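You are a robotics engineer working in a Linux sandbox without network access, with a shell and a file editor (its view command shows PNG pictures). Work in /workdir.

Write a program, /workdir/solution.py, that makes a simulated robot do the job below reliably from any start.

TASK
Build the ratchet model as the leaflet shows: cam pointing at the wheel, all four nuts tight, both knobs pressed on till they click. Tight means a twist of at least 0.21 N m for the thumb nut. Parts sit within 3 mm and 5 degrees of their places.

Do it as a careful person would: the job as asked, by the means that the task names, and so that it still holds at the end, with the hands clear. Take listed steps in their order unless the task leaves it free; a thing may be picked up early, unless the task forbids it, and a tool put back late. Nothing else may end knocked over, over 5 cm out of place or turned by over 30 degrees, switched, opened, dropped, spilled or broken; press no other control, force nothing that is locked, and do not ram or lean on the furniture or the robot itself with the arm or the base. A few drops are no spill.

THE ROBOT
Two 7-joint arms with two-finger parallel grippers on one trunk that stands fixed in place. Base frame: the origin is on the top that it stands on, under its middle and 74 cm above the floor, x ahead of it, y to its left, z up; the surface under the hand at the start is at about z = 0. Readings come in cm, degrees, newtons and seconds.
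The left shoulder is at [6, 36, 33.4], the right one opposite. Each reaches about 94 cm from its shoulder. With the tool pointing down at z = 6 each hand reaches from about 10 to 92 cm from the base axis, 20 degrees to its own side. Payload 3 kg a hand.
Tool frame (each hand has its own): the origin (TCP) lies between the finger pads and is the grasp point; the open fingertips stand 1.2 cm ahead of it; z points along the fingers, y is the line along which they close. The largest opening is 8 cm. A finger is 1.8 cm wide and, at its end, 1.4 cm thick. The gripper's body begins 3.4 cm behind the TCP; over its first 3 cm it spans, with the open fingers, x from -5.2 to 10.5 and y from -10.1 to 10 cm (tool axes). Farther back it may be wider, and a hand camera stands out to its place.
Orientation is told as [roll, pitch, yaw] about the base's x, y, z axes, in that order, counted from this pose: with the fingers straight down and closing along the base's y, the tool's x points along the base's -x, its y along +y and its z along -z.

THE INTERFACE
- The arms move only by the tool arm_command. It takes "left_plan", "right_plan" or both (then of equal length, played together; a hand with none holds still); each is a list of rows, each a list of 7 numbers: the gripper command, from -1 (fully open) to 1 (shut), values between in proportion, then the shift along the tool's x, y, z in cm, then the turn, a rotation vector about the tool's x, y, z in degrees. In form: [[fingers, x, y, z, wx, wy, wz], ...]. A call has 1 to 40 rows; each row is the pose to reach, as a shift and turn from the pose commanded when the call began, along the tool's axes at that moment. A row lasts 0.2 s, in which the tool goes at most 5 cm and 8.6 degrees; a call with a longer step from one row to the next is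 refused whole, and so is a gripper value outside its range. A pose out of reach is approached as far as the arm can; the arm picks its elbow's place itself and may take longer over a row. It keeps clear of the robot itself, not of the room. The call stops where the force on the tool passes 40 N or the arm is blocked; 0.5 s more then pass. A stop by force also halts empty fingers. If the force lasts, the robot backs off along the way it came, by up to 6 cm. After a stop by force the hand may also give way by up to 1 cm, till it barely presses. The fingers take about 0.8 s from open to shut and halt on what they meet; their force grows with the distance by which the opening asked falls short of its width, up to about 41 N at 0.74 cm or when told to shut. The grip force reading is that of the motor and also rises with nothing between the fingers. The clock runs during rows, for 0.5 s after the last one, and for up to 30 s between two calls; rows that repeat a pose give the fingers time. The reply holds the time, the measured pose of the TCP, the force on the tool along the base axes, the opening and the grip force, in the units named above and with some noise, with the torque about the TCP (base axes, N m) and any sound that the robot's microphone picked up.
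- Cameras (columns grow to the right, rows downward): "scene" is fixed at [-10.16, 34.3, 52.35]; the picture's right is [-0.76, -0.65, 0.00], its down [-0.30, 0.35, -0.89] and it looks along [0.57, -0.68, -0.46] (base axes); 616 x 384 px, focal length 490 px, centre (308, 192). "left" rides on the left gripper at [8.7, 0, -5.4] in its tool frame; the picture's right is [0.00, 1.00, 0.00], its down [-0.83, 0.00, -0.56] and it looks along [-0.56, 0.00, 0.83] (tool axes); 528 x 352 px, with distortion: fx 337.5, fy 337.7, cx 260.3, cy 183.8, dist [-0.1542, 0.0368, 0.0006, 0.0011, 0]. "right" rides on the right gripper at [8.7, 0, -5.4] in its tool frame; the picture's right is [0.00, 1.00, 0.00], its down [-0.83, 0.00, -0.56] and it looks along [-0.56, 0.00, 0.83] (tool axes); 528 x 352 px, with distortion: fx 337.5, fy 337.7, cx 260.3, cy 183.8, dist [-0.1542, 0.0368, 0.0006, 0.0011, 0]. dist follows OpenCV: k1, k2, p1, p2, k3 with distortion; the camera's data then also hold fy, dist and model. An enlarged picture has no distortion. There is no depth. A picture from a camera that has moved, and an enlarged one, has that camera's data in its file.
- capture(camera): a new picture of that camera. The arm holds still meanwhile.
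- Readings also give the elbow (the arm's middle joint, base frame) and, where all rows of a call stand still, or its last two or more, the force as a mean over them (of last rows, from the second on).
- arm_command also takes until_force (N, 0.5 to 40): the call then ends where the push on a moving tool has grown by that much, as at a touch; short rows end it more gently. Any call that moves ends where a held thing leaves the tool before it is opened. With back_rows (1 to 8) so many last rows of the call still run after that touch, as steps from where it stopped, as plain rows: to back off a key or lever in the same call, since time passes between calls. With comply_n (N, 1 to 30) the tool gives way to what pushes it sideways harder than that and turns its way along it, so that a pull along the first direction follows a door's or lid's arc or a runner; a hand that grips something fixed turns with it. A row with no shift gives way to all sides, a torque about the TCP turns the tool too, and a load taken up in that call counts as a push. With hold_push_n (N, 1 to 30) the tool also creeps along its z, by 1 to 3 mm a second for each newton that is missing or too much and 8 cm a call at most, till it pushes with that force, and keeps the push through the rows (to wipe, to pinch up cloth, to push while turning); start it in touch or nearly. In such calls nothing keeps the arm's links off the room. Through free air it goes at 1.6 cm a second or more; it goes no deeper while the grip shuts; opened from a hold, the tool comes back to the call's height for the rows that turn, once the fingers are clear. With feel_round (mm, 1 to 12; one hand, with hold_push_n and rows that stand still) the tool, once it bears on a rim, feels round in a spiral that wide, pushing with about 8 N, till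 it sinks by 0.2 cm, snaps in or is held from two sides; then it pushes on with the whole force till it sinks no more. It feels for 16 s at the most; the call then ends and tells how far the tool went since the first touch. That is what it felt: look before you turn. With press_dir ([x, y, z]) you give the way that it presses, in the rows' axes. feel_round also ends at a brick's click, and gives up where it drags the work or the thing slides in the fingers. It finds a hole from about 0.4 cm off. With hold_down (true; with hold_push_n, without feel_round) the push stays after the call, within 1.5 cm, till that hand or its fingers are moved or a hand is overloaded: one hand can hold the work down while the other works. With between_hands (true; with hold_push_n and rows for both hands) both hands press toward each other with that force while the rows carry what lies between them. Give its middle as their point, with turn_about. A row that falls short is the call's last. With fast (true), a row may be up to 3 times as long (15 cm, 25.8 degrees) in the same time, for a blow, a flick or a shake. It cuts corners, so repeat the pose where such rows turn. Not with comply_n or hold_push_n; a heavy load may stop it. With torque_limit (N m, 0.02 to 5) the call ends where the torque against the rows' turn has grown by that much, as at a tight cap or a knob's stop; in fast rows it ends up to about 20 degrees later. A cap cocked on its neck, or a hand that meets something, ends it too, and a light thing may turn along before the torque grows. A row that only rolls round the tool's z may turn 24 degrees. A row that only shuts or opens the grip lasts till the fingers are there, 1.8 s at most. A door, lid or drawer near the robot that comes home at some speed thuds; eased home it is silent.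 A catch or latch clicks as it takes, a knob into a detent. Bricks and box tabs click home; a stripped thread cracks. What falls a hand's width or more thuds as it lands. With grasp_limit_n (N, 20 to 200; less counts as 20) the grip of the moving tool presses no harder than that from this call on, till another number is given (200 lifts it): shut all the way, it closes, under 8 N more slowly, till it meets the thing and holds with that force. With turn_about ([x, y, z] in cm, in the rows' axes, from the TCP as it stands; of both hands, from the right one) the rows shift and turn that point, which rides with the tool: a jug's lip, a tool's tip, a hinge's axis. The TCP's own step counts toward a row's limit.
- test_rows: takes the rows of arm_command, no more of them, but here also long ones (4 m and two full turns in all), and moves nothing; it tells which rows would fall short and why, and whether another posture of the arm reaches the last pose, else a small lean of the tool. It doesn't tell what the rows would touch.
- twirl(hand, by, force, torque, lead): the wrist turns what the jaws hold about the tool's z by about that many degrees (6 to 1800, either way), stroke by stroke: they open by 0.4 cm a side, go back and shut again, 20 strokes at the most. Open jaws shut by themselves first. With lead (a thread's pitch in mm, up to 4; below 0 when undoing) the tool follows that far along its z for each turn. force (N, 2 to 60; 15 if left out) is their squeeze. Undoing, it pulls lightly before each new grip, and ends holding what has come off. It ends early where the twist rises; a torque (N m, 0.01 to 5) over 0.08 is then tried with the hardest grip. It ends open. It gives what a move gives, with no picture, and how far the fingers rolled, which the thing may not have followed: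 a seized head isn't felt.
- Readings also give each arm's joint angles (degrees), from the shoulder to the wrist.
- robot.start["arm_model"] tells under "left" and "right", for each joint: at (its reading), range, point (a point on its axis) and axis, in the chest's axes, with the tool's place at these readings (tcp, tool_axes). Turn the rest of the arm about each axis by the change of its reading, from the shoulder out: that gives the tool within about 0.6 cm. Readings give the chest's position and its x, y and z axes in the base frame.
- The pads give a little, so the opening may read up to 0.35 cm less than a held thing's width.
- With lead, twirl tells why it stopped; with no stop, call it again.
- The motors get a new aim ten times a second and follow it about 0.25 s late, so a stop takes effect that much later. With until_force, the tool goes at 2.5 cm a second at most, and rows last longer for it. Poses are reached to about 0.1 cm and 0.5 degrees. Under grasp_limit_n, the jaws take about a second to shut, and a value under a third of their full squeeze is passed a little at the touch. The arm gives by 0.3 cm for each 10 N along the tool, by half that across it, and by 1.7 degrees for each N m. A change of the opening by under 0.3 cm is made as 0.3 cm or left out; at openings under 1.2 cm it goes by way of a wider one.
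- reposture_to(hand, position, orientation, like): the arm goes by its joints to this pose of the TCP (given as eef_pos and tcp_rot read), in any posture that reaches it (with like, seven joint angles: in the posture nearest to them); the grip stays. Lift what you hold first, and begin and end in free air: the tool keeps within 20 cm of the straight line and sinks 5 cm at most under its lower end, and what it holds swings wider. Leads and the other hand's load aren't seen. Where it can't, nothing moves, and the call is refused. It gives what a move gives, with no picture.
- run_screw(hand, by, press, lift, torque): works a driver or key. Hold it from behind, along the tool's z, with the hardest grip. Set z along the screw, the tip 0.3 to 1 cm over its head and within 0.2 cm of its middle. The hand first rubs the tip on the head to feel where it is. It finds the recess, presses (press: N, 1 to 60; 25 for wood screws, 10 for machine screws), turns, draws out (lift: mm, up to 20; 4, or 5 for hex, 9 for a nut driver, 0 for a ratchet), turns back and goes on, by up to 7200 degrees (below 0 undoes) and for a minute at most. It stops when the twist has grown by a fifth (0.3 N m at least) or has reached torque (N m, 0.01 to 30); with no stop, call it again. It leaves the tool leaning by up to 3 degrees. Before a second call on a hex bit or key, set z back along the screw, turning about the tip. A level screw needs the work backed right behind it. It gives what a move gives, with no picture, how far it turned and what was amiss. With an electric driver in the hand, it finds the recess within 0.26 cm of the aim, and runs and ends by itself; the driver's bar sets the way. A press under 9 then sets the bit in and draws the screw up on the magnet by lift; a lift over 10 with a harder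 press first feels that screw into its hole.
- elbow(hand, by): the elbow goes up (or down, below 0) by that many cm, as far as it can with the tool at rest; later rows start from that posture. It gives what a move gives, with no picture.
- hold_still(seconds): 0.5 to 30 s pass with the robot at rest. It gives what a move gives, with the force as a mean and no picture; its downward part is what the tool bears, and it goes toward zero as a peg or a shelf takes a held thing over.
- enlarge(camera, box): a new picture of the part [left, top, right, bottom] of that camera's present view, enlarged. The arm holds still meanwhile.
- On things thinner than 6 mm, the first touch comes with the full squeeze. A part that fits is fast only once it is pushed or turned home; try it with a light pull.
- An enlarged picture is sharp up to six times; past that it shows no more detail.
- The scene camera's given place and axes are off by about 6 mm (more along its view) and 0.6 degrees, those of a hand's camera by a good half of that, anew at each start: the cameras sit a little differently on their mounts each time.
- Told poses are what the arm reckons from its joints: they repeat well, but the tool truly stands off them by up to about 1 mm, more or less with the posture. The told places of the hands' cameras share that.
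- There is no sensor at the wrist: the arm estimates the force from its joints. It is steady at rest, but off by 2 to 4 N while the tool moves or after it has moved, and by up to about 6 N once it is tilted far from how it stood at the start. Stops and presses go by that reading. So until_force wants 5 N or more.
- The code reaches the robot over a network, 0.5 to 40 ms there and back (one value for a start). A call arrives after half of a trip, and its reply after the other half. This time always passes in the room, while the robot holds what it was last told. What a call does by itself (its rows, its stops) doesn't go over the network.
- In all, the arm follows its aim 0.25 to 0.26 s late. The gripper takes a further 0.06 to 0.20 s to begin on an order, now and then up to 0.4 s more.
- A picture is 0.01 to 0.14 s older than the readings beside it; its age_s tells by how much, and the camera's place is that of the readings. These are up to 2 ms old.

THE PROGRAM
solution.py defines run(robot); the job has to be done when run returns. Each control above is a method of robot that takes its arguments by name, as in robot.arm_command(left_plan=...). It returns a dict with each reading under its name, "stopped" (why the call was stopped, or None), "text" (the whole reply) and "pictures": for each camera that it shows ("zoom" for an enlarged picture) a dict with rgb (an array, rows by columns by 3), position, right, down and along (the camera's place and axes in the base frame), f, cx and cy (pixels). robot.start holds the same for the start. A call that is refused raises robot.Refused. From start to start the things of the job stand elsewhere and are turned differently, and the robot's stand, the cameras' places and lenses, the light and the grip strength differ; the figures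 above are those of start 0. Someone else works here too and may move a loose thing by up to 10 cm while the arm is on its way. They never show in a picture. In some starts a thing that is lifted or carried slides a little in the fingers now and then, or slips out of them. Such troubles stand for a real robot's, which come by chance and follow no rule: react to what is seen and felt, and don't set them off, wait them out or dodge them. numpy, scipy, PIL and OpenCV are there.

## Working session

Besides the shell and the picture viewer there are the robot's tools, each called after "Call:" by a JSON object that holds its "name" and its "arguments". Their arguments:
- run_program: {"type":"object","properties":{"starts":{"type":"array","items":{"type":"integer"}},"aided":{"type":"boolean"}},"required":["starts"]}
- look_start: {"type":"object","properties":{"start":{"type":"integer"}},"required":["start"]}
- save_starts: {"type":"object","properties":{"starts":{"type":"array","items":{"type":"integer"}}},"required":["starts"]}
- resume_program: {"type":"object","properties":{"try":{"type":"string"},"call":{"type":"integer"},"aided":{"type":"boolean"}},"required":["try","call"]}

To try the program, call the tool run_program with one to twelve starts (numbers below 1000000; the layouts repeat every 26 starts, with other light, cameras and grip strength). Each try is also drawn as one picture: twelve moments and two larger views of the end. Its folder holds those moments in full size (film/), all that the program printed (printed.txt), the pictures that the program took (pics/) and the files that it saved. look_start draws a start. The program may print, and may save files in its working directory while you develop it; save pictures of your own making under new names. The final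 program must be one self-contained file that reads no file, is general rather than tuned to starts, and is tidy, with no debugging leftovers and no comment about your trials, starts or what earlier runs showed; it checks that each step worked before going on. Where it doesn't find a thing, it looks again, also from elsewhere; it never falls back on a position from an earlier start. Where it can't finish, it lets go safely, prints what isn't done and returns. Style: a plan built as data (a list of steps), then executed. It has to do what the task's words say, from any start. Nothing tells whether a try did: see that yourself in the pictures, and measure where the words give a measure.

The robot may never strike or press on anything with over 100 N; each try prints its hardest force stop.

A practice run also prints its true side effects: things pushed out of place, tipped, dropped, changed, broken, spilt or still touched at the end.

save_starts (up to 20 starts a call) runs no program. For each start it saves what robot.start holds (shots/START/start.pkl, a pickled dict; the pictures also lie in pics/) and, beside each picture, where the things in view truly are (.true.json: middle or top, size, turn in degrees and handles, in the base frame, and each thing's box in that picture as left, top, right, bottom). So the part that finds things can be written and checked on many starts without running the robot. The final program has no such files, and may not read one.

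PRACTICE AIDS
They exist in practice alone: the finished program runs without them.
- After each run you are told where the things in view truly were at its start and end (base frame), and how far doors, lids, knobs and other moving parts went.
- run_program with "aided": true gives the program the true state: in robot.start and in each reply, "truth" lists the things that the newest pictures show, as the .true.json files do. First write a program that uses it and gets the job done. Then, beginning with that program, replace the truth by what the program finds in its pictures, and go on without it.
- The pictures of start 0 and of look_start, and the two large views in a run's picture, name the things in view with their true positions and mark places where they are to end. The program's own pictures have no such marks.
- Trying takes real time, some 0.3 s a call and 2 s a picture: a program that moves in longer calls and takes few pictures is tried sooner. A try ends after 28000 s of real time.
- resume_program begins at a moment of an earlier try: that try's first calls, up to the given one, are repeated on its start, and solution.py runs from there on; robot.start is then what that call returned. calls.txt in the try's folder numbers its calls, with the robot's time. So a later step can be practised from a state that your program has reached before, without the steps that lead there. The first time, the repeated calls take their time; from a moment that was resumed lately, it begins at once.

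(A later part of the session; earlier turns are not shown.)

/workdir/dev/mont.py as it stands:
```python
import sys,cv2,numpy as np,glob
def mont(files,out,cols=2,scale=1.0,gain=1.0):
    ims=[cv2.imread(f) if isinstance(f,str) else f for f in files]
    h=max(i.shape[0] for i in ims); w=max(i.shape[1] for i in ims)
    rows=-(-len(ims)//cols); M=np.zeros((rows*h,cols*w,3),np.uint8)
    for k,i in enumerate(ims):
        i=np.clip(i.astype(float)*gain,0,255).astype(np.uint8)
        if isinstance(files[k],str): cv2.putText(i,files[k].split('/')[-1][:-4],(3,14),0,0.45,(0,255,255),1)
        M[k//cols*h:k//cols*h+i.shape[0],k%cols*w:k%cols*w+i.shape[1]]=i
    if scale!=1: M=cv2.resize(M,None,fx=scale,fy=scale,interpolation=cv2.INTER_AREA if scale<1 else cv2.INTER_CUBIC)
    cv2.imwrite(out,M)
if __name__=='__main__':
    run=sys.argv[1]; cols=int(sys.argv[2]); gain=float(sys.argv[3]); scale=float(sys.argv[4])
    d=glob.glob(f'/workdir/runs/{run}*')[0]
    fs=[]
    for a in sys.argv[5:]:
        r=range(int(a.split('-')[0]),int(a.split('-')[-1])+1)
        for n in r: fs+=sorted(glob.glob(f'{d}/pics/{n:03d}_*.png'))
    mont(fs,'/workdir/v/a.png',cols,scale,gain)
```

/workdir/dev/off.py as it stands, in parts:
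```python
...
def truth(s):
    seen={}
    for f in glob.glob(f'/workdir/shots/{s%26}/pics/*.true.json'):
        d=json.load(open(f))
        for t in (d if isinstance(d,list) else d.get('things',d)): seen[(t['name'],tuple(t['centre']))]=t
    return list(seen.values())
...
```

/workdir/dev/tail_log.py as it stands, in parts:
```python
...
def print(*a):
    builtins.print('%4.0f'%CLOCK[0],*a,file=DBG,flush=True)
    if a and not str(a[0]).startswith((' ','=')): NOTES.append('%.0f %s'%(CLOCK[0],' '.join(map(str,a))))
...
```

Call:
{"name": "run_program", "arguments": {"starts": [51,62,56,72,40,66,59,42,53,54,55,58], "aided": true}}

```text
start 51: the program ran to its end; ended at 2094 s after 1633 calls; force stops 4, the hardest at 40 N; side effects: none; picture: runs/071_start51/film.png
truly, at the start (base frame, cm): ratchet model base middle [32.6, -40.4, 3.7], turned -90.0 degrees; wide bronze bush middle [15.4, -14.5, 0.5], turned -166.0 degrees; toothed ratchet wheel middle [23.1, -18.1, 2.5], turned 84.0 degrees; green model pawl middle [11.4, -73.3, 1.1], turned 18.0 degrees; red model pawl middle [10.2, -61.8, 1.1], turned -145.0 degrees; yellow selector cam middle [22.3, -7.8, 2.9], turned -78.0 degrees; black spring block middle [23.6, -63.5, 1.1], turned -165.0 degrees; black spring block middle [20.4, -55.9, 1.1], turned -46.0 degrees; cover spacer middle [42.4, -79.5, 1.9], turned 20.0 degrees; cover spacer middle [17.2, -41.2, 1.9], turned 51.0 degrees; cover spacer middle [35.1, -56.4, 1.9], turned -84.0 degrees; clear model cover middle [39.0, -13.6, 1.2], turned -102.0 degrees; thumb nut middle [28.1, -56.1, 0.8], turned 81.0 degrees; thumb nut middle [32.1, -65.3, 0.8], turned 152.0 degrees; thumb nut middle [47.6, -69.7, 0.8], turned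 -51.0 degrees; thumb nut middle [37.5, -61.2, 0.8], turned 84.0 degrees
truly, at the end (base frame, cm): ratchet model base middle [36.3, -41.7, 3.7], turned -86.0 degrees; toothed ratchet wheel middle [36.1, -37.9, 5.1], turned 41.0 degrees; green model pawl middle [39.5, -44.0, 2.7], turned -85.0 degrees; red model pawl middle [33.5, -44.5, 2.7], turned -86.0 degrees; yellow selector cam middle [36.5, -44.1, 4.5], turned -85.0 degrees; black spring block middle [31.7, -43.8, 2.7], turned 94.0 degrees; black spring block middle [41.2, -43.1, 2.7], turned -85.0 degrees; cover spacer middle [31.0, -51.0, 3.5], turned 96.0 degrees; cover spacer middle [41.6, -32.3, 3.5], turned -48.0 degrees; cover spacer middle [42.9, -50.2, 3.5], turned -75.0 degrees; cover spacer middle [29.7, -33.2, 3.5], turned 153.0 degrees; clear model cover middle [36.4, -41.6, 6.5], turned -86.0 degrees; thumb nut middle [29.7, -33.1, 6.6], turned -20.0 degrees; thumb nut middle [31.0, -51.1, 6.6], turned 85.0 degrees; thumb nut middle [41.6, -32.2, 6.6], turned 106.0 degrees; thumb nut middle [43.0, -50.2, 6.6], turned 105.0 degrees
274 put the cam between the pawls, pointing at the wheel: the cam stands otherwise than was thought | 614 put the spacer on stud 1: reposture_to was refused: it found no way there; nothing moved | 1699 put the yellow knob on its shaft: the yellow knob is not where it was | 1826 DONE | 1829 CHECK ['yellow knob unseen', 'purple knob unseen'] [0.14 1.  ] | 2094 real 2557s

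start 62: the program ran to its end; ended at 1940 s after 1499 calls; force stops 6, the hardest at 40 N; side effects: none; picture: runs/071_start62/film.png
truly, at the start (base frame, cm): ratchet model base middle [22.4, -16.1, 3.7], turned 77.0 degrees; wide bronze bush middle [24.4, 0.3, 0.5], turned 171.0 degrees; toothed ratchet wheel middle [20.5, 8.9, 2.5], turned 114.0 degrees; green model pawl middle [27.4, -42.8, 1.1], turned 7.0 degrees; red model pawl middle [22.9, -37.1, 1.1], turned -164.0 degrees; yellow selector cam middle [13.8, 18.7, 2.9], turned -94.0 degrees; black spring block middle [15.3, -44.3, 1.1], turned -3.0 degrees; black spring block middle [49.7, -40.6, 1.1], turned -147.0 degrees; cover spacer middle [47.5, -4.8, 1.9], turned 37.0 degrees; cover spacer middle [31.6, 2.0, 1.9], turned -172.0 degrees; cover spacer middle [39.4, -15.7, 1.9], turned -42.0 degrees; cover spacer middle [41.4, -39.2, 1.9], turned -135.0 degrees; clear model cover middle [42.5, 13.0, 1.2], turned -90.0 degrees; thumb nut middle [32.5, -31.6, 0.8], turned -81.0 degrees; thumb nut middle [45.8, -31.2, 0.8], turned -87.0 degrees; thumb nut middle [35.9, -40.9, 0.8], turned -83.0 degrees
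truly, at the end (base frame, cm): ratchet model base middle [26.3, -11.0, 3.7], turned 111.0 degrees; toothed ratchet wheel middle [27.7, -14.5, 5.1], turned -166.0 degrees; green model pawl middle [22.5, -9.6, 2.7], turned 109.0 degrees; red model pawl middle [28.2, -7.5, 2.7], turned 110.0 degrees; yellow selector cam middle [25.5, -8.6, 4.5], turned 111.0 degrees; black spring block middle [30.1, -7.5, 2.7], turned -69.0 degrees; black spring block middle [21.2, -11.0, 2.7], turned 111.0 degrees; cover spacer middle [28.7, -0.4, 3.5], turned -55.0 degrees; cover spacer middle [35.1, -17.2, 3.5], turned 131.0 degrees; cover spacer middle [17.6, -4.7, 3.5], turned 116.0 degrees; cover spacer middle [23.9, -21.6, 3.5], turned 61.0 degrees; clear model cover middle [26.3, -11.1, 6.5], turned 111.0 degrees; thumb nut middle [17.5, -4.7, 6.6], turned 106.0 degrees; thumb nut middle [28.8, -0.4, 6.6], turned 75.0 degrees; thumb nut middle [35.1, -17.2, 6.6], turned -43.0 degrees; thumb nut middle [23.9, -21.5, 6.6], turned 22.0 degrees
290 put the cam between the pawls, pointing at the wheel: the cam stands otherwise than was thought | 596 put the spacer on stud 1: the spacer slipped out of the fingers | 648 put the spacer on stud 1: the spacer slipped out of the fingers | 1545 put the thumb nut on stud 4: the thumb nut slipped out of the fingers | 1936 DONE | 1940 CHECK ['thumb nut d12.05 z0.00 y0 t0', 'yellow knob unseen', 'purple knob unseen'] [12.05  2.  ] | 1940 real 1858s

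start 56: the program ran to its end; ended at 1429 s after 1159 calls; force stops 2, the hardest at 40 N; side effects: none; picture: runs/071_start56/film.png
truly, at the start (base frame, cm): ratchet model base middle [32.5, -52.0, 3.7], turned -90.0 degrees; wide bronze bush middle [20.2, -50.5, 0.5], turned -37.0 degrees; toothed ratchet wheel middle [26.4, -29.3, 2.5], turned -162.0 degrees; green model pawl middle [14.0, -56.1, 1.1], turned -18.0 degrees; red model pawl middle [17.2, -67.0, 1.1], turned -139.0 degrees; yellow selector cam middle [24.9, -17.5, 2.9], turned 125.0 degrees; black spring block middle [30.6, -78.5, 1.1], turned 15.0 degrees; black spring block middle [16.1, -74.2, 1.1], turned -32.0 degrees; cover spacer middle [36.7, -65.3, 1.9], turned -30.0 degrees; cover spacer middle [17.3, -80.8, 1.9], turned -102.0 degrees; cover spacer middle [46.3, -65.7, 1.9], turned -147.0 degrees; cover spacer middle [25.3, -69.6, 1.9], turned -145.0 degrees; clear model cover middle [42.0, -23.5, 1.2], turned -89.0 degrees; thumb nut middle [39.6, -70.8, 0.8], turned -134.0 degrees; thumb nut middle [52.4, -76.5, 0.8], turned -79.0 degrees; thumb nut middle [46.6, -70.8, 0.8], turned 132.0 degrees
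truly, at the end (base frame, cm): ratchet model base middle [33.8, -52.6, 3.7], turned -99.0 degrees; toothed ratchet wheel middle [34.5, -48.9, 5.1], turned -52.0 degrees; green model pawl middle [36.4, -55.7, 2.7], turned -100.0 degrees; red model pawl middle [30.5, -54.7, 2.7], turned -99.0 degrees; yellow selector cam middle [33.4, -55.1, 4.5], turned -98.0 degrees; black spring block middle [38.3, -55.2, 2.7], turned -99.0 degrees; black spring block middle [28.8, -53.6, 2.7], turned 81.0 degrees; cover spacer middle [38.2, -62.5, 3.5], turned 173.0 degrees; cover spacer middle [41.2, -44.8, 3.5], turned 70.0 degrees; cover spacer middle [29.3, -42.8, 3.5], turned -39.0 degrees; cover spacer middle [26.5, -60.6, 3.5], turned 177.0 degrees; clear model cover middle [33.9, -52.7, 6.5], turned -99.0 degrees; thumb nut middle [38.3, -62.5, 6.6], turned -129.0 degrees; thumb nut middle [41.2, -44.7, 6.6], turned -130.0 degrees; thumb nut middle [29.3, -42.8, 6.6], turned 21.0 degrees; thumb nut middle [26.4, -60.6, 6.6], turned -76.0 degrees
1424 DONE | 1428 CHECK ['thumb nut d12.02 z0.00 y0 t0', 'yellow knob unseen', 'purple knob unseen'] [12.02  1.  ] | 1428 real 1370s

start 72: the program ran to its end; ended at 1917 s after 1559 calls; force stops 0; side effects: none; picture: runs/071_start72/film.png
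truly, at the start (base frame, cm): ratchet model base middle [25.4, -44.9, 3.7], turned 93.0 degrees; wide bronze bush middle [37.8, -34.0, 0.5], turned -38.0 degrees; toothed ratchet wheel middle [7.2, -21.3, 2.5], turned -145.0 degrees; green model pawl middle [30.1, -76.9, 1.1], turned 73.0 degrees; red model pawl middle [47.2, -73.8, 1.1], turned 51.0 degrees; yellow selector cam middle [21.8, -14.4, 2.9], turned 40.0 degrees; black spring block middle [24.7, -81.2, 1.1], turned -43.0 degrees; black spring block middle [38.2, -51.9, 1.1], turned -37.0 degrees; cover spacer middle [54.7, -73.4, 1.9], turned 34.0 degrees; cover spacer middle [20.1, -69.6, 1.9], turned -147.0 degrees; cover spacer middle [50.0, -64.7, 1.9], turned -16.0 degrees; cover spacer middle [48.4, -56.2, 1.9], turned -135.0 degrees; clear model cover middle [42.6, -14.9, 1.2], turned -89.0 degrees; thumb nut middle [38.4, -46.4, 0.8], turned -158.0 degrees; thumb nut middle [36.2, -61.6, 0.8], turned -80.0 degrees; thumb nut middle [26.4, -67.6, 0.8], turned -144.0 degrees
truly, at the end (base frame, cm): ratchet model base middle [33.5, -40.2, 3.7], turned 77.0 degrees; toothed ratchet wheel middle [32.7, -43.9, 5.1], turned 172.0 degrees; green model pawl middle [31.2, -37.0, 2.7], turned 78.0 degrees; red model pawl middle [37.0, -38.3, 2.7], turned 77.0 degrees; yellow selector cam middle [34.1, -37.7, 4.5], turned 77.0 degrees; black spring block middle [38.6, -39.5, 2.7], turned -103.0 degrees; black spring block middle [29.2, -37.4, 2.7], turned 77.0 degrees; cover spacer middle [25.7, -47.6, 3.5], turned -128.0 degrees; cover spacer middle [37.4, -50.3, 3.5], turned -98.0 degrees; cover spacer middle [41.4, -32.7, 3.5], turned 149.0 degrees; cover spacer middle [29.7, -30.0, 3.5],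 turned 135.0 degrees; clear model cover middle [33.5, -40.1, 6.5], turned 77.0 degrees; thumb nut middle [25.7, -47.6, 6.6], turned 54.0 degrees; thumb nut middle [29.7, -30.0, 6.6], turned -109.0 degrees; thumb nut middle [37.4, -50.3, 6.6], turned 20.0 degrees; thumb nut middle [41.4, -32.7, 6.6], turned -107.0 degrees
167 make room for the works: the bush slipped out of the fingers | 531 put the cam between the pawls, pointing at the wheel: the cam stands otherwise than was thought | 1251 put the thumb nut on stud 2: the thumb nut is not between the fingers | 1875 press the purple knob on: the purple knob is out of reach | 1914 DONE | 1917 CHECK ['thumb nut d11.92 z0.00 y0 t0', 'yellow knob unseen', 'purple knob unseen'] [11.92  1.  ] | 1917 real 1885s

start 40: the program ran to its end; ended at 2043 s after 1521 calls; force stops 2, the hardest at 40 N; side effects: none; picture: runs/071_start40/film.png
truly, at the start (base frame, cm): ratchet model base middle [32.5, -12.0, 3.7], turned -90.0 degrees; wide bronze bush middle [15.3, 9.9, 0.5], turned 101.0 degrees; toothed ratchet wheel middle [28.1, 11.6, 2.5], turned -106.0 degrees; green model pawl middle [24.8, -35.9, 1.1], turned -141.0 degrees; red model pawl middle [17.4, -25.7, 1.1], turned 135.0 degrees; yellow selector cam middle [12.2, 16.3, 2.9], turned 31.0 degrees; black spring block middle [40.9, -49.9, 1.1], turned 171.0 degrees; cover spacer middle [20.6, -10.0, 1.9], turned -155.0 degrees; cover spacer middle [49.7, -38.1, 1.9], turned -86.0 degrees; cover spacer middle [42.6, -43.8, 1.9], turned 21.0 degrees; cover spacer middle [59.9, -47.3, 1.9], turned -76.0 degrees; clear model cover middle [42.5, 13.0, 1.2], turned -90.0 degrees; thumb nut middle [41.8, -26.9, 0.8], turned -159.0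 degrees; thumb nut middle [38.0, -34.4, 0.8], turned -84.0 degrees; thumb nut middle [32.1, -26.7, 0.8], turned -118.0 degrees; thumb nut middle [33.9, -45.4, 0.8], turned 122.0 degrees
truly, at the end (base frame, cm): ratchet model base middle [32.4, -12.0, 3.7], turned -90.0 degrees; toothed ratchet wheel middle [32.4, -8.2, 5.1], turned -169.0 degrees; green model pawl middle [35.4, -14.6, 2.7], turned -92.0 degrees; red model pawl middle [29.4, -14.6, 2.7], turned -90.0 degrees; yellow selector cam middle [32.3, -14.5, 4.5], turned -90.0 degrees; black spring block middle [37.2, -13.8, 2.7], turned -90.0 degrees; black spring block middle [27.6, -13.8, 2.7], turned -90.0 degrees; cover spacer middle [38.3, -21.0, 3.5], turned 166.0 degrees; cover spacer middle [26.4, -3.0, 3.5], turned 58.0 degrees; cover spacer middle [26.3, -21.0, 3.5], turned 132.0 degrees; cover spacer middle [38.4, -3.1, 3.5], turned -137.0 degrees; clear model cover middle [32.5, -12.0, 6.5], turned -90.0 degrees; thumb nut middle [38.3, -21.0, 6.6], turned -146.0 degrees; thumb nut middle [26.4, -3.0, 6.6], turned 50.0 degrees; thumb nut middle [26.3, -21.0, 6.6], turned -4.0 degrees; thumb nut middle [38.4, -3.0, 6.6], turned 60.0 degrees
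209 put the green pawl on its pin: reposture_to was refused: it found no way there; nothing moved | 231 put the green pawl on its pin: the green pawl is not between the fingers | 394 put the cam between the pawls, pointing at the wheel: the cam stands otherwise than was thought | 2038 DONE | 2042 CHECK ['yellow knob unseen', 'purple knob unseen'] [0.1 2. ] | 2042 real 2085s

start 66: the program ran to its end; ended at 2406 s after 1867 calls; force stops 10, the hardest at 40 N; side effects: none; picture: runs/071_start66/film.png
truly, at the start (base frame, cm): ratchet model base middle [32.5, -12.0, 3.7], turned -90.0 degrees; wide bronze bush middle [15.3, 9.9, 0.5], turned 101.0 degrees; toothed ratchet wheel middle [28.1, 11.6, 2.5], turned -106.0 degrees; green model pawl middle [24.8, -35.9, 1.1], turned -141.0 degrees; red model pawl middle [17.4, -25.7, 1.1], turned 135.0 degrees; yellow selector cam middle [12.2, 16.3, 2.9], turned 31.0 degrees; black spring block middle [40.9, -49.9, 1.1], turned 171.0 degrees; cover spacer middle [20.6, -10.0, 1.9], turned -155.0 degrees; cover spacer middle [49.7, -38.1, 1.9], turned -86.0 degrees; cover spacer middle [42.6, -43.8, 1.9], turned 21.0 degrees; cover spacer middle [59.9, -47.3, 1.9], turned -76.0 degrees; clear model cover middle [42.5, 13.0, 1.2], turned -90.0 degrees; thumb nut middle [41.8, -26.9, 0.8], turned -159.0 degrees; thumb nut middle [38.0, -34.4, 0.8], turned -84.0 degrees; thumb nut middle [32.1, -26.7, 0.8], turned -118.0 degrees; thumb nut middle [33.9, -45.4, 0.8], turned 122.0 degrees
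truly, at the end (base frame, cm): ratchet model base middle [32.3, -12.0, 3.7], turned -92.0 degrees; toothed ratchet wheel middle [32.4, -8.2, 5.1], turned -180.0 degrees; green model pawl middle [35.2, -14.7, 2.7], turned -91.0 degrees; red model pawl middle [29.2, -14.5, 2.7], turned -90.0 degrees; yellow selector cam middle [32.2, -14.5, 4.5], turned -92.0 degrees; black spring block middle [37.0, -13.9, 2.7], turned -91.0 degrees; black spring block middle [27.5, -13.6, 2.7], turned -92.0 degrees; cover spacer middle [26.1, -20.8, 3.5], turned 148.0 degrees; cover spacer middle [38.0, -21.1, 3.5], turned -132.0 degrees; cover spacer middle [26.5, -2.8, 3.5], turned 36.0 degrees; cover spacer middle [38.5, -3.2, 3.5], turned -139.0 degrees; clear model cover middle [32.4, -12.0, 6.5], turned -92.0 degrees; thumb nut middle [38.0, -21.2, 6.6], turned 134.0 degrees; thumb nut middle [26.6, -2.8, 6.6], turned 80.0 degrees; thumb nut middle [26.0, -20.8, 6.6], turned 10.0 degrees; thumb nut middle [38.5, -3.2, 6.6], turned 58.0 degrees
202 put the green pawl on its pin: reposture_to was refused: it found no way there; nothing moved | 363 put the cam between the pawls, pointing at the wheel: the cam stands otherwise than was thought | 2130 DONE | 2134 CHECK ['yellow knob unseen', 'purple knob unseen'] [0.2 1. ] | 2406 real 2326s

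start 59: the program ran to its end; ended at 1807 s after 1399 calls; force stops 6, the hardest at 40 N; side effects: none; picture: runs/071_start59/film.png
truly, at the start (base frame, cm): ratchet model base middle [30.5, -10.0, 3.7], turned -91.0 degrees; wide bronze bush middle [20.0, -26.0, 0.5], turned 1.0 degrees; toothed ratchet wheel middle [18.9, 9.6, 2.5], turned -116.0 degrees; green model pawl middle [32.1, -34.5, 1.1], turned -17.0 degrees; red model pawl middle [49.4, -37.2, 1.1], turned -95.0 degrees; yellow selector cam middle [27.6, 26.4, 2.9], turned -44.0 degrees; black spring block middle [17.6, -3.6, 1.1], turned -136.0 degrees; black spring block middle [11.6, -15.3, 1.1], turned 71.0 degrees; cover spacer middle [39.8, -40.1, 1.9], turned -46.0 degrees; cover spacer middle [42.2, -20.1, 1.9], turned -131.0 degrees; cover spacer middle [43.3, -9.1, 1.9], turned -157.0 degrees; cover spacer middle [26.8, -25.6, 1.9], turned -16.0 degrees; clear model cover middle [43.0, 14.5, 1.2], turned -94.0 degrees; thumb nut middle [43.9, -30.0, 0.8], turned -27.0 degrees; thumb nut middle [24.8, -34.6, 0.8], turned -146.0 degrees; thumb nut middle [36.3, -27.6, 0.8], turned 66.0 degrees
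truly, at the end (base frame, cm): ratchet model base middle [30.1, -10.2, 3.7], turned -93.0 degrees; toothed ratchet wheel middle [30.3, -6.4, 5.1], turned 128.0 degrees; green model pawl middle [32.9, -13.0, 2.7], turned -93.0 degrees; red model pawl middle [27.0, -12.6, 2.7], turned -93.0 degrees; yellow selector cam middle [30.0, -12.6, 4.5], turned -91.0 degrees; black spring block middle [34.8, -12.2, 2.7], turned -93.0 degrees; black spring block middle [25.2, -11.7, 2.7], turned 87.0 degrees; cover spacer middle [36.6, -1.6, 3.5], turned -71.0 degrees; cover spacer middle [35.5, -19.5, 3.5], turned -32.0 degrees; cover spacer middle [24.7, -0.9, 3.5], turned 25.0 degrees; cover spacer middle [23.6, -18.8, 3.5], turned 50.0 degrees; clear model cover middle [30.1, -10.2, 6.5], turned -94.0 degrees; thumb nut middle [35.6, -19.6, 6.6], turned 75.0 degrees; thumb nut middle [23.6, -18.8, 6.6], turned -142.0 degrees; thumb nut middle [24.7, -0.9, 6.6], turned 171.0 degrees; thumb nut middle [36.6, -1.6, 6.6], turned -79.0 degrees
610 put the thumb nut on stud 1: the thumb nut slipped out of the fingers | 725 put the thumb nut on stud 1: the thumb nut stands otherwise than was thought | 1043 put the thumb nut on stud 2: reposture_to was refused: it found no way there; nothing moved | 1053 put the thumb nut on stud 2: reposture_to was refused: it found no way there; nothing moved | 1078 put the thumb nut on stud 2: the thumb nut slipped out of the fingers | 1802 DONE | 1807 CHECK ['thumb nut d11.91 z0.00 y0 t0', 'yellow knob unseen', 'purple knob unseen'] [11.91  2.  ] | 1807 real 1724s

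start 42: the program ran to its end; ended at 1507 s after 1188 calls; force stops 2, the hardest at 40 N; side effects: none; picture: runs/071_start42/film.png
truly, at the start (base frame, cm): ratchet model base middle [32.7, -6.3, 3.7], turned -91.0 degrees; wide bronze bush middle [11.3, -10.9, 0.5], turned -131.0 degrees; toothed ratchet wheel middle [14.0, 10.9, 2.5], turned -30.0 degrees; green model pawl middle [28.2, -25.4, 1.1], turned 68.0 degrees; red model pawl middle [42.6, -24.3, 1.1], turned -114.0 degrees; yellow selector cam middle [29.3, 15.7, 2.9], turned 117.0 degrees; black spring block middle [50.7, -43.4, 1.1], turned 8.0 degrees; black spring block middle [15.4, -26.9, 1.1], turned -112.0 degrees; cover spacer middle [22.3, -20.6, 1.9], turned 63.0 degrees; cover spacer middle [42.9, -48.6, 1.9], turned -63.0 degrees; cover spacer middle [59.2, -44.1, 1.9], turned -133.0 degrees; cover spacer middle [47.1, -35.3, 1.9], turned 18.0 degrees; clear model cover middle [45.8, 20.9, 1.2], turned 2.0 degrees; thumb nut middle [35.5, -23.8, 0.8], turned 33.0 degrees; thumb nut middle [36.1, -30.9, 0.8], turned 125.0 degrees; thumb nut middle [38.3, -36.9, 0.8], turned -73.0 degrees
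truly, at the end (base frame, cm): ratchet model base middle [32.6, -6.2, 3.7], turned -93.0 degrees; toothed ratchet wheel middle [32.8, -2.4, 5.1], turned -99.0 degrees; green model pawl middle [35.5, -8.9, 2.7], turned -93.0 degrees; red model pawl middle [29.5, -8.7, 2.7], turned -92.0 degrees; yellow selector cam middle [32.5, -8.7, 4.5], turned -92.0 degrees; black spring block middle [37.3, -8.2, 2.7], turned -93.0 degrees; black spring block middle [27.7, -7.8, 2.7], turned 87.0 degrees; cover spacer middle [38.1, -15.5, 3.5], turned -64.0 degrees; cover spacer middle [27.1, 3.1, 3.5], turned -60.0 degrees; cover spacer middle [26.2, -14.9, 3.5], turned 8.0 degrees; clear model cover middle [32.6, -6.2, 6.5], turned -93.0 degrees; thumb nut middle [38.1, -15.5, 6.6], turned 30.0 degrees; thumb nut middle [26.2, -14.9, 6.6], turned -137.0 degrees; thumb nut middle [27.0, 3.1, 6.6], turned 59.0 degrees; big purple knob middle [32.8, -2.4, 7.7], turned -150.0 degrees; small yellow knob middle [32.4, -9.2, 7.2], turned 26.0 degrees
1501 DONE | 1506 CHECK ['thumb nut d12.08 z0.00 y0 t0', 'yellow knob unseen', 'purple knob unseen'] [12.08  1.  ] | 1506 real 1459s

start 53: the program ran to its end; ended at 1817 s after 1460 calls; force stops 2, the hardest at 40 N; side effects: none; picture: runs/071_start53/film.png
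truly, at the start (base frame, cm): ratchet model base middle [26.9, -39.1, 3.7], turned -13.0 degrees; wide bronze bush middle [17.1, -7.4, 0.5], turned 21.0 degrees; toothed ratchet wheel middle [20.2, -21.3, 2.5], turned -66.0 degrees; green model pawl middle [40.4, -70.6, 1.1], turned -73.0 degrees; red model pawl middle [26.5, -59.3, 1.1], turned 6.0 degrees; yellow selector cam middle [24.7, -5.3, 2.9], turned -147.0 degrees; black spring block middle [29.8, -71.7, 1.1], turned 155.0 degrees; cover spacer middle [44.9, -60.1, 1.9], turned -53.0 degrees; cover spacer middle [38.7, -80.4, 1.9], turned -79.0 degrees; cover spacer middle [40.7, -59.5, 1.9], turned -35.0 degrees; cover spacer middle [45.9, -77.0, 1.9], turned 61.0 degrees; clear model cover middle [39.6, -12.6, 1.2], turned -71.0 degrees; thumb nut middle [41.6, -53.2, 0.8], turned -100.0 degrees; thumb nut middle [34.9, -55.8, 0.8], turned 79.0 degrees; thumb nut middle [34.8, -63.5, 0.8], turned -102.0 degrees; thumb nut middle [24.6, -70.9, 0.8], turned -88.0 degrees
truly, at the end (base frame, cm): ratchet model base middle [38.3, -32.5, 3.7], turned -4.0 degrees; toothed ratchet wheel middle [34.6, -32.2, 5.1], turned -41.0 degrees; green model pawl middle [41.1, -29.7, 2.7], turned -4.0 degrees; red model pawl middle [40.7, -35.7, 2.7], turned -3.0 degrees; yellow selector cam middle [40.8, -32.7, 4.5], turned -4.0 degrees; black spring block middle [40.4, -27.9, 2.7], turned -3.0 degrees; black spring block middle [39.8, -37.4, 2.7], turned 176.0 degrees; cover spacer middle [46.8, -39.1, 3.5], turned -140.0 degrees; cover spacer middle [29.8, -25.9, 3.5], turned -124.0 degrees; cover spacer middle [47.7, -27.2, 3.5], turned 160.0 degrees; cover spacer middle [28.9, -37.8, 3.5], turned -110.0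 degrees; clear model cover middle [38.3, -32.4, 6.5], turned -4.0 degrees; thumb nut middle [47.7, -27.2, 6.6], turned 104.0 degrees; thumb nut middle [46.9, -39.1, 6.6], turned -110.0 degrees; thumb nut middle [28.9, -37.9, 6.6], turned -84.0 degrees; thumb nut middle [29.8, -25.9, 6.6], turned 122.0 degrees
562 put the spacer on stud 2: the spacer slipped out of the fingers | 1813 DONE | 1816 CHECK ['yellow knob unseen', 'purple knob unseen'] [0.11 1.  ] | 1816 real 1594s

start 54: the program ran to its end; ended at 1868 s after 1401 calls; force stops 3, the hardest at 40 N; side effects: none; picture: runs/071_start54/film.png
truly, at the start (base frame, cm): ratchet model base middle [22.5, -36.0, 3.7], turned 83.0 degrees; wide bronze bush middle [27.8, -18.7, 0.5], turned 30.0 degrees; toothed ratchet wheel middle [16.4, -11.6, 2.5], turned 52.0 degrees; green model pawl middle [56.8, -65.0, 1.1], turned 47.0 degrees; red model pawl middle [36.5, -45.9, 1.1], turned -133.0 degrees; yellow selector cam middle [25.9, -6.3, 2.9], turned 65.0 degrees; black spring block middle [44.9, -43.7, 1.1], turned 135.0 degrees; cover spacer middle [45.3, -70.4, 1.9], turned 12.0 degrees; cover spacer middle [29.4, -58.3, 1.9], turned -65.0 degrees; cover spacer middle [65.3, -63.2, 1.9], turned 17.0 degrees; clear model cover middle [42.3, -5.2, 1.2], turned -96.0 degrees; thumb nut middle [38.3, -33.2, 0.8], turned 87.0 degrees; thumb nut middle [39.0, -53.5, 0.8], turned -110.0 degrees; thumb nut middle [34.6, -61.7, 0.8], turned -4.0 degrees; big purple knob middle [35.9, -26.8, 1.6], turned 83.0 degrees; small yellow knob middle [47.7, -32.6, 1.1], turned 116.0 degrees
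truly, at the end (base frame, cm): ratchet model base middle [33.4, -28.7, 3.7], turned 95.0 degrees; toothed ratchet wheel middle [33.7, -32.5, 5.1], turned -101.0 degrees; green model pawl middle [30.1, -26.4, 2.7], turned 93.0 degrees; red model pawl middle [36.1, -25.9, 2.7], turned 95.0 degrees; yellow selector cam middle [33.2, -26.3, 4.5], turned 95.0 degrees; black spring block middle [38.0, -26.5, 2.7], turned -85.0 degrees; black spring block middle [28.4, -27.4, 2.7], turned 95.0 degrees; cover spacer middle [40.1, -37.2, 3.5], turned -99.0 degrees; cover spacer middle [26.7, -20.3, 3.5], turned 9.0 degrees; cover spacer middle [38.6, -19.3, 3.5], turned -101.0 degrees; cover spacer middle [28.1, -38.2, 3.5], turned 63.0 degrees; clear model cover middle [33.4, -28.8, 6.5], turned 95.0 degrees; thumb nut middle [40.1, -37.2, 6.6], turned -72.0 degrees; thumb nut middle [26.7, -20.2, 6.6], turned 163.0 degrees; thumb nut middle [38.6, -19.3, 6.6], turned 106.0 degrees; thumb nut middle [28.1, -38.2, 6.6], turned 63.0 degrees
155 make room for the works: the thumb nut slipped out of the fingers | 800 put the spacer on stud 4: the spacer is not where it was | 1865 DONE | 1868 CHECK ok [0.1 2. ] | 1868 real 1747s

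start 55: the program ran to its end; ended at 1848 s after 1389 calls; force stops 2, the hardest at 40 N; side effects: none; picture: runs/071_start55/film.png
truly, at the start (base frame, cm): ratchet model base middle [20.2, -15.2, 3.7], turned 79.0 degrees; wide bronze bush middle [16.4, 7.9, 0.5], turned -19.0 degrees; toothed ratchet wheel middle [24.5, 4.6, 2.5], turned -82.0 degrees; green model pawl middle [18.3, -44.6, 1.1], turned 122.0 degrees; red model pawl middle [32.4, -59.4, 1.1], turned 23.0 degrees; yellow selector cam middle [26.8, 14.3, 2.9], turned -147.0 degrees; black spring block middle [50.5, -47.8, 1.1], turned 176.0 degrees; cover spacer middle [24.5, -33.4, 1.9], turned 79.0 degrees; cover spacer middle [37.4, -24.4, 1.9], turned 142.0 degrees; cover spacer middle [35.7, -35.2, 1.9], turned -161.0 degrees; cover spacer middle [43.1, -25.5, 1.9], turned 43.0 degrees; clear model cover middle [40.0, -1.6, 1.2], turned -93.0 degrees; thumb nut middle [43.5, -30.5, 0.8], turned -13.0 degrees; thumb nut middle [43.7, -39.3, 0.8], turned -18.0 degrees; thumb nut middle [39.8, -53.1, 0.8], turned -118.0 degrees; big purple knob middle [36.0, -18.7, 1.6], turned 9.0 degrees
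truly, at the end (base frame, cm): ratchet model base middle [21.3, -8.8, 3.7], turned 58.0 degrees; toothed ratchet wheel middle [19.2, -12.0, 5.1], turned -41.0 degrees; green model pawl middle [20.1, -5.0, 2.7], turned 57.0 degrees; red model pawl middle [25.2, -8.3, 2.7], turned 58.0 degrees; yellow selector cam middle [22.6, -6.8, 4.5], turned 56.0 degrees; black spring block middle [26.2, -9.9, 2.7], turned -123.0 degrees; black spring block middle [18.2, -4.8, 2.7], turned 58.0 degrees; cover spacer middle [21.5, -19.6, 3.5], turned -28.0 degrees; cover spacer middle [21.0, 2.0, 3.5], turned 78.0 degrees; cover spacer middle [11.4, -13.2, 3.5], turned -170.0 degrees; cover spacer middle [31.2, -4.5, 3.5], turned 114.0 degrees; clear model cover middle [21.3, -8.8, 6.5], turned 57.0 degrees; thumb nut middle [21.0, 2.0, 6.6], turned 119.0 degrees; thumb nut middle [31.2, -4.5, 6.6], turned 38.0 degrees; thumb nut middle [21.5, -19.7, 6.6], turned -91.0 degrees; thumb nut middle [11.4, -13.2, 6.6], turned 119.0 degrees
314 put the red pawl on its pin: the red pawl slipped out of the fingers | 412 put the cam between the pawls, pointing at the wheel: the right arm was stopped on its way | 459 put the cam between the pawls, pointing at the wheel: the base is not where it was | 816 put the spacer on stud 3: reposture_to was refused: it found no way there; nothing moved | 828 put the spacer on stud 3: reposture_to was refused: it found no way there; nothing moved | 841 put the spacer on stud 3: reposture_to was refused: it found no way there; nothing moved | 1844 DONE | 1848 CHECK ['yellow knob unseen'] [0.14 2.  ] | 1848 real 1866s

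start 58: the program ran to its end; ended at 1989 s after 1482 calls; force stops 2, the hardest at 40 N; side effects: none; picture: runs/071_start58/film.png
truly, at the start (base frame, cm): ratchet model base middle [30.6, -32.1, 3.7], turned -89.0 degrees; wide bronze bush middle [13.6, -18.0, 0.5], turned 12.0 degrees; toothed ratchet wheel middle [26.0, -2.5, 2.5], turned -85.0 degrees; green model pawl middle [21.7, -48.4, 1.1], turned -63.0 degrees; red model pawl middle [18.5, -71.2, 1.1], turned 82.0 degrees; yellow selector cam middle [15.4, 3.0, 2.9], turned 174.0 degrees; black spring block middle [12.5, -25.6, 1.1], turned -33.0 degrees; black spring block middle [44.8, -54.1, 1.1], turned -91.0 degrees; cover spacer middle [49.3, -40.1, 1.9], turned -38.0 degrees; cover spacer middle [37.0, -52.3, 1.9], turned 155.0 degrees; cover spacer middle [46.5, -48.6, 1.9], turned -125.0 degrees; clear model cover middle [41.5, -5.8, 1.2], turned -93.0 degrees; thumb nut middle [28.6, -46.3, 0.8], turned -105.0 degrees; thumb nut middle [35.8, -47.6, 0.8], turned -137.0 degrees; thumb nut middle [38.9, -60.6, 0.8], turned 134.0 degrees; thumb nut middle [45.6, -66.4, 0.8], turned -56.0 degrees
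truly, at the end (base frame, cm): ratchet model base middle [35.6, -30.6, 3.7], turned -93.0 degrees; toothed ratchet wheel middle [35.8, -26.8, 5.1], turned -3.0 degrees; green model pawl middle [38.5, -33.3, 2.7], turned -93.0 degrees; red model pawl middle [32.5, -33.0, 2.7], turned -92.0 degrees; yellow selector cam middle [35.5, -33.0, 4.5], turned -91.0 degrees; black spring block middle [30.7, -32.2, 2.7], turned 87.0 degrees; black spring block middle [40.3, -32.6, 2.7], turned -93.0 degrees; cover spacer middle [30.0, -21.3, 3.5], turned -59.0 degrees; cover spacer middle [41.1, -39.8, 3.5], turned -63.0 degrees; cover spacer middle [42.0, -21.9, 3.5], turned 68.0 degrees; cover spacer middle [29.2, -39.3, 3.5], turned 13.0 degrees; clear model cover middle [35.5, -30.6, 6.5], turned -93.0 degrees; thumb nut middle [29.2, -39.3, 6.6], turned 165.0 degrees; thumb nut middle [41.1, -39.9, 6.6], turned -130.0 degrees; thumb nut middle [30.0, -21.3, 6.6], turned -54.0 degrees; thumb nut middle [42.0, -21.9, 6.6], turned -140.0 degrees
162 put the wheel on the bush: the wheel slipped out of the fingers | 338 put the cam between the pawls, pointing at the wheel: the cam slipped out of the fingers | 364 put the cam between the pawls, pointing at the wheel: the base is not where it was | 806 put the spacer on stud 2: reposture_to was refused: it found no way there; nothing moved | 822 put the spacer on stud 2: reposture_to was refused: it found no way there; nothing moved | 882 put the spacer on stud 3: the spacer is not where it was | 1843 put the yellow knob on its shaft: the yellow knob slipped out of the fingers | 1985 DONE | 1989 CHECK ['yellow knob unseen', 'purple knob unseen'] [0.11 2.  ] | 1989 real 1924s
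```

```bash
cd /workdir; grep PROBE runs/071_*/dbg.txt | cut -c10-; grep -h "spring block" runs/071_start66/dbg.txt | cut -c1-170; cd dev; cat > _a.py <<'E'
from off import *
for s in range(26):
    for t in truth(s):
        if t.get('tilt') not in (0,None): print(s,t['name'],t['centre'],t['yaw'],t.get('tilt'))
print([t for t in truth(14) if 'block' in t['name']])
E
python3 _a.py
```

```text
start51/dbg.txt:1906   PROBE shut 0 grip 0.1 0.10:-29 0.15:-29 0.20:-29 0.25:-29 0.30:-29 0.35:-29 0.40:-29 0.50:-29
start51/dbg.txt:1963   PROBE shut 1 grip 25.1 0.10:S0 0.15:S1 0.20:S1 0.25:-28 0.30:-29 0.35:S3 0.40:-28 0.50:-29
start51/dbg.txt:2038   PROBE shut 0 grip 0.2 0.10:-39 0.15:-39 0.20:S10 0.25:-39 0.30:-38 0.35:-39 0.40:-40 0.50:-38
start51/dbg.txt:2092   PROBE shut 1 grip 25.0 0.10:S0 0.15:S1 0.20:S1 0.25:S16 0.30:S13 0.35:-38 0.40:-38 0.50:-38
start66/dbg.txt:2213   PROBE shut 0 grip 0.1 0.10:-38 0.15:S35 0.20:-37 0.25:-37 0.30:-39 0.35:-37 0.40:-38 0.50:-38
start66/dbg.txt:2271   PROBE shut 1 grip 24.8 0.10:S2 0.15:S1 0.20:S2 0.25:-37 0.30:S21 0.35:-37 0.40:-38 0.50:-36
start66/dbg.txt:2345   PROBE shut 0 grip 0.1 0.10:-37 0.15:S12 0.20:-36 0.25:-34 0.30:-35 0.35:-37 0.40:-36 0.50:-37
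start66/dbg.txt:2403   PROBE shut 1 grip 24.5 0.10:S1 0.15:S1 0.20:S8 0.25:S7 0.30:S28 0.35:-35 0.40:-35 0.50:-35
  16    12 identify spring block [ 22.1  -11.68   0.   137.1 ] d [-0.   -0.07  0.   -2.9 ] 0.27/1.00 T [40.9, -49.9, 1.1] 171.0 t0
  16    13 identify spring block [ 40.98 -50.66   0.01 171.77] d [-0.11  0.35  0.01 11.77] 0.85/1.00 T [40.9, -49.9, 1.1] 171.0 t0
  16    14 identify spring block [  6.52 -53.57   0.   179.58] d [  1.82   0.24   0.   179.58] 0.37/0.61 T [14.5, -47.3, 1.1] 143.0 t0
  16    15 identify spring block [ 63.26 -54.32  -0.    -1.38] d [-2.04 -0.51 -0.   -1.38] 0.38/0.65 T [40.9, -49.9, 1.1] 171.0 t0
  27    26 identify spring block [  12.66   15.39   -0.   -128.72] d [  -0.71    0.39   -0.   -148.72] 0.41/1.00 T [40.9, -49.9, 1.1] 171.0 t0
  27    29 identify spring block [ 22.45 -11.53   0.   -38.88] d [   0.08   -0.12    0.   -178.88] 0.31/0.75 T [40.9, -49.9, 1.1] 171.0 t0
  37    35 identify spring block [  13.35   15.56   -0.01 -128.98] d [  -0.3     0.01   -0.01 -168.98] 0.24/1.00 T [40.9, -49.9, 1.1] 171.0 t0
  43    43 identify spring block [  13.04   15.37   -0.   -115.47] d [  -0.49    0.3    -0.   -135.47] 0.34/1.00 T [40.9, -49.9, 1.1] 171.0 t0
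  43    45 identify spring block [40.47 -8.37  0.   90.08] d [-0.46 -0.44  0.   10.08] 0.35/0.22 T [40.9, -49.9, 1.1] 171.0 t0
  43    46 identify spring block [-2.54 -4.94 -0.    0.48] d [   0.53    0.39   -0.   -139.52] 0.44/1.00 T [40.9, -49.9, 1.1] 171.0 t0
  51    50 identify spring block [ 22.46 -12.31  -0.   125.56] d [  0.29  -0.47  -0.   -14.44] 0.26/1.00 T [40.9, -49.9, 1.1] 171.0 t0
  51    51 identify spring block [ 14.39 -47.99   0.02 142.75] d [0.22 0.25 0.02 2.75] 0.93/1.00 T [14.5, -47.3, 1.1] 143.0 t0
 413 == step 7 put the spring block beside the green pawl
 413   take spring block right lean -30 lift [ 0.   0.  10.5] cost 38/47 
 424    129 hover spring block [ 40.84 -50.37  -0.01 170.71] d [ 0.    0.   -0.01 -1.05] 0.98/1.00 T [40.9, -49.9, 1.1] 171.0 t0
 429    130 grasp spring block [ 40.66 -50.58   0.01 160.91] d [-0.18 -0.21  0.02 -9.81] 1.00/0.25 T [40.9, -49.9, 1.1] 171.0 t0
 448    131 hold spring block [ 38.21 -13.8   10.3  -91.94] d [ 0.4   0.02 -0.24 -1.83] 0.99/0.78 T [37.8, -13.8, 11.4] -92.0 t0
 452    133 hold spring block [ 37.77 -13.84   3.87 -90.38] d [ 0.03  0.01 -0.01 -0.39] 0.83/0.78 T [37.4, -13.8, 5.0] -90.0 t1
 459    136 placed spring block [ 37.75 -13.85   1.6  -89.7 ] d [-0.06  0.    0.06  0.31] 1.00/0.77 T [37.4, -13.8, 2.7] -90.0 t0
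 461 == step 8 put the spring block beside the red pawl
 529    141 inspect spring block [ 14.16 -48.05   0.22 140.84] d [  0.01  -0.11  -1.78 140.84] 0.88/1.00 T [14.4, -47.8, 1.1] 141.0 t0
 601    142 inspect spring block [ 17.22 -46.51   1.46 -48.61] d [  0.93   0.67  -0.54 -48.61] 0.90/1.00 T [16.2, -47.1, 1.1] 132.0 t90
 662    143 inspect spring block [ 17.54 -45.67   0.49 -59.83] d [  0.57   0.3   -1.51 -59.83] 0.94/1.00 T [16.6, -46.2, 1.0] 120.0 t136
 718    144 inspect spring block [ 17.34 -46.     0.7  -53.64] d [ -1.    -0.64  -1.3  -53.64] 0.85/1.00 T [18.2, -45.4, 1.1] 127.0 t90
 718   take spring block right lean 54 lift [ 5.87  1.25 10.5 ] cost 100/29 ROUGH
 732    145 hover spring block [ 17.34 -46.     0.71 -53.41] d [-0.   -0.01  0.01  0.23] 0.97/1.00 T [18.2, -45.4, 1.1] 127.0 t90
 778    146 inspect spring block [ 30.6  -33.96   0.68 -64.77] d [ -1.13  -0.29  -1.32 -64.77] 0.91/1.00 T [31.6, -33.5, 1.1] 115.0 t90
 778   take spring block right lean 48 lift [ 0.   0.  10.5] cost 51/8 ROUGH
 793    147 hover spring block [ 30.57 -33.96   0.72 -65.03] d [-0.04  0.    0.03 -0.26] 0.65/0.83 T [31.6, -33.5, 1.1] 115.0 t90
 843    148 inspect spring block [ 32.15 -33.51   0.03  85.36] d [-0.    0.22 -1.97 85.36] 0.95/1.00 T [32.5, -33.6, 1.1] -94.0 t180
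 843   take spring block right lean 0 lift [ 0.   0.  10.5] cost 38/65 
 860    149 hover spring block [ 32.14 -33.55   0.01  85.46] d [-0.01 -0.04  0.01  0.11] 0.95/1.00 T [32.5, -33.6, 1.1] -94.0 t180
 866    150 grasp spring block [ 32.13 -33.56  -0.03  85.32] d [-0.   -0.01 -0.04 -0.15] 1.00/1.00 T [32.5, -33.6, 1.1] -94.0 t180
 881    151 hold spring block [ 27.26 -13.79  10.46  90.02] d [-0.02 -0.02 -0.01  0.21] 0.91/0.78 T [27.7, -13.8, 11.6] -90.0 t180
 885    153 hold spring block [ 27.29 -13.85   3.88  89.89] d [-0.01 -0.   -0.01 -0.13] 0.94/0.78 T [27.7, -13.8, 5.0] -90.0 t180
 893    156 placed spring block [ 27.34 -13.77   1.62  90.28] d [0.05 0.04 0.01 0.27] 1.00/0.83 T [27.7, -13.8, 2.7] -90.0 t180
[{'name': 'black spring block', 'centre': [40.9, -49.9, 1.1], 'size': [3.0, 2.2, 2.2], 'yaw': 171.0, 'tilt': 0, 'foot_top_z': [0.0, 2.2]}, {'name': 'black spring block', 'centre': [14.5, -47.3, 1.1], 'size': [3.0, 2.2, 2.2], 'yaw': 143.0, 'tilt': 0, 'foot_top_z': [0.0, 2.2]}]
```

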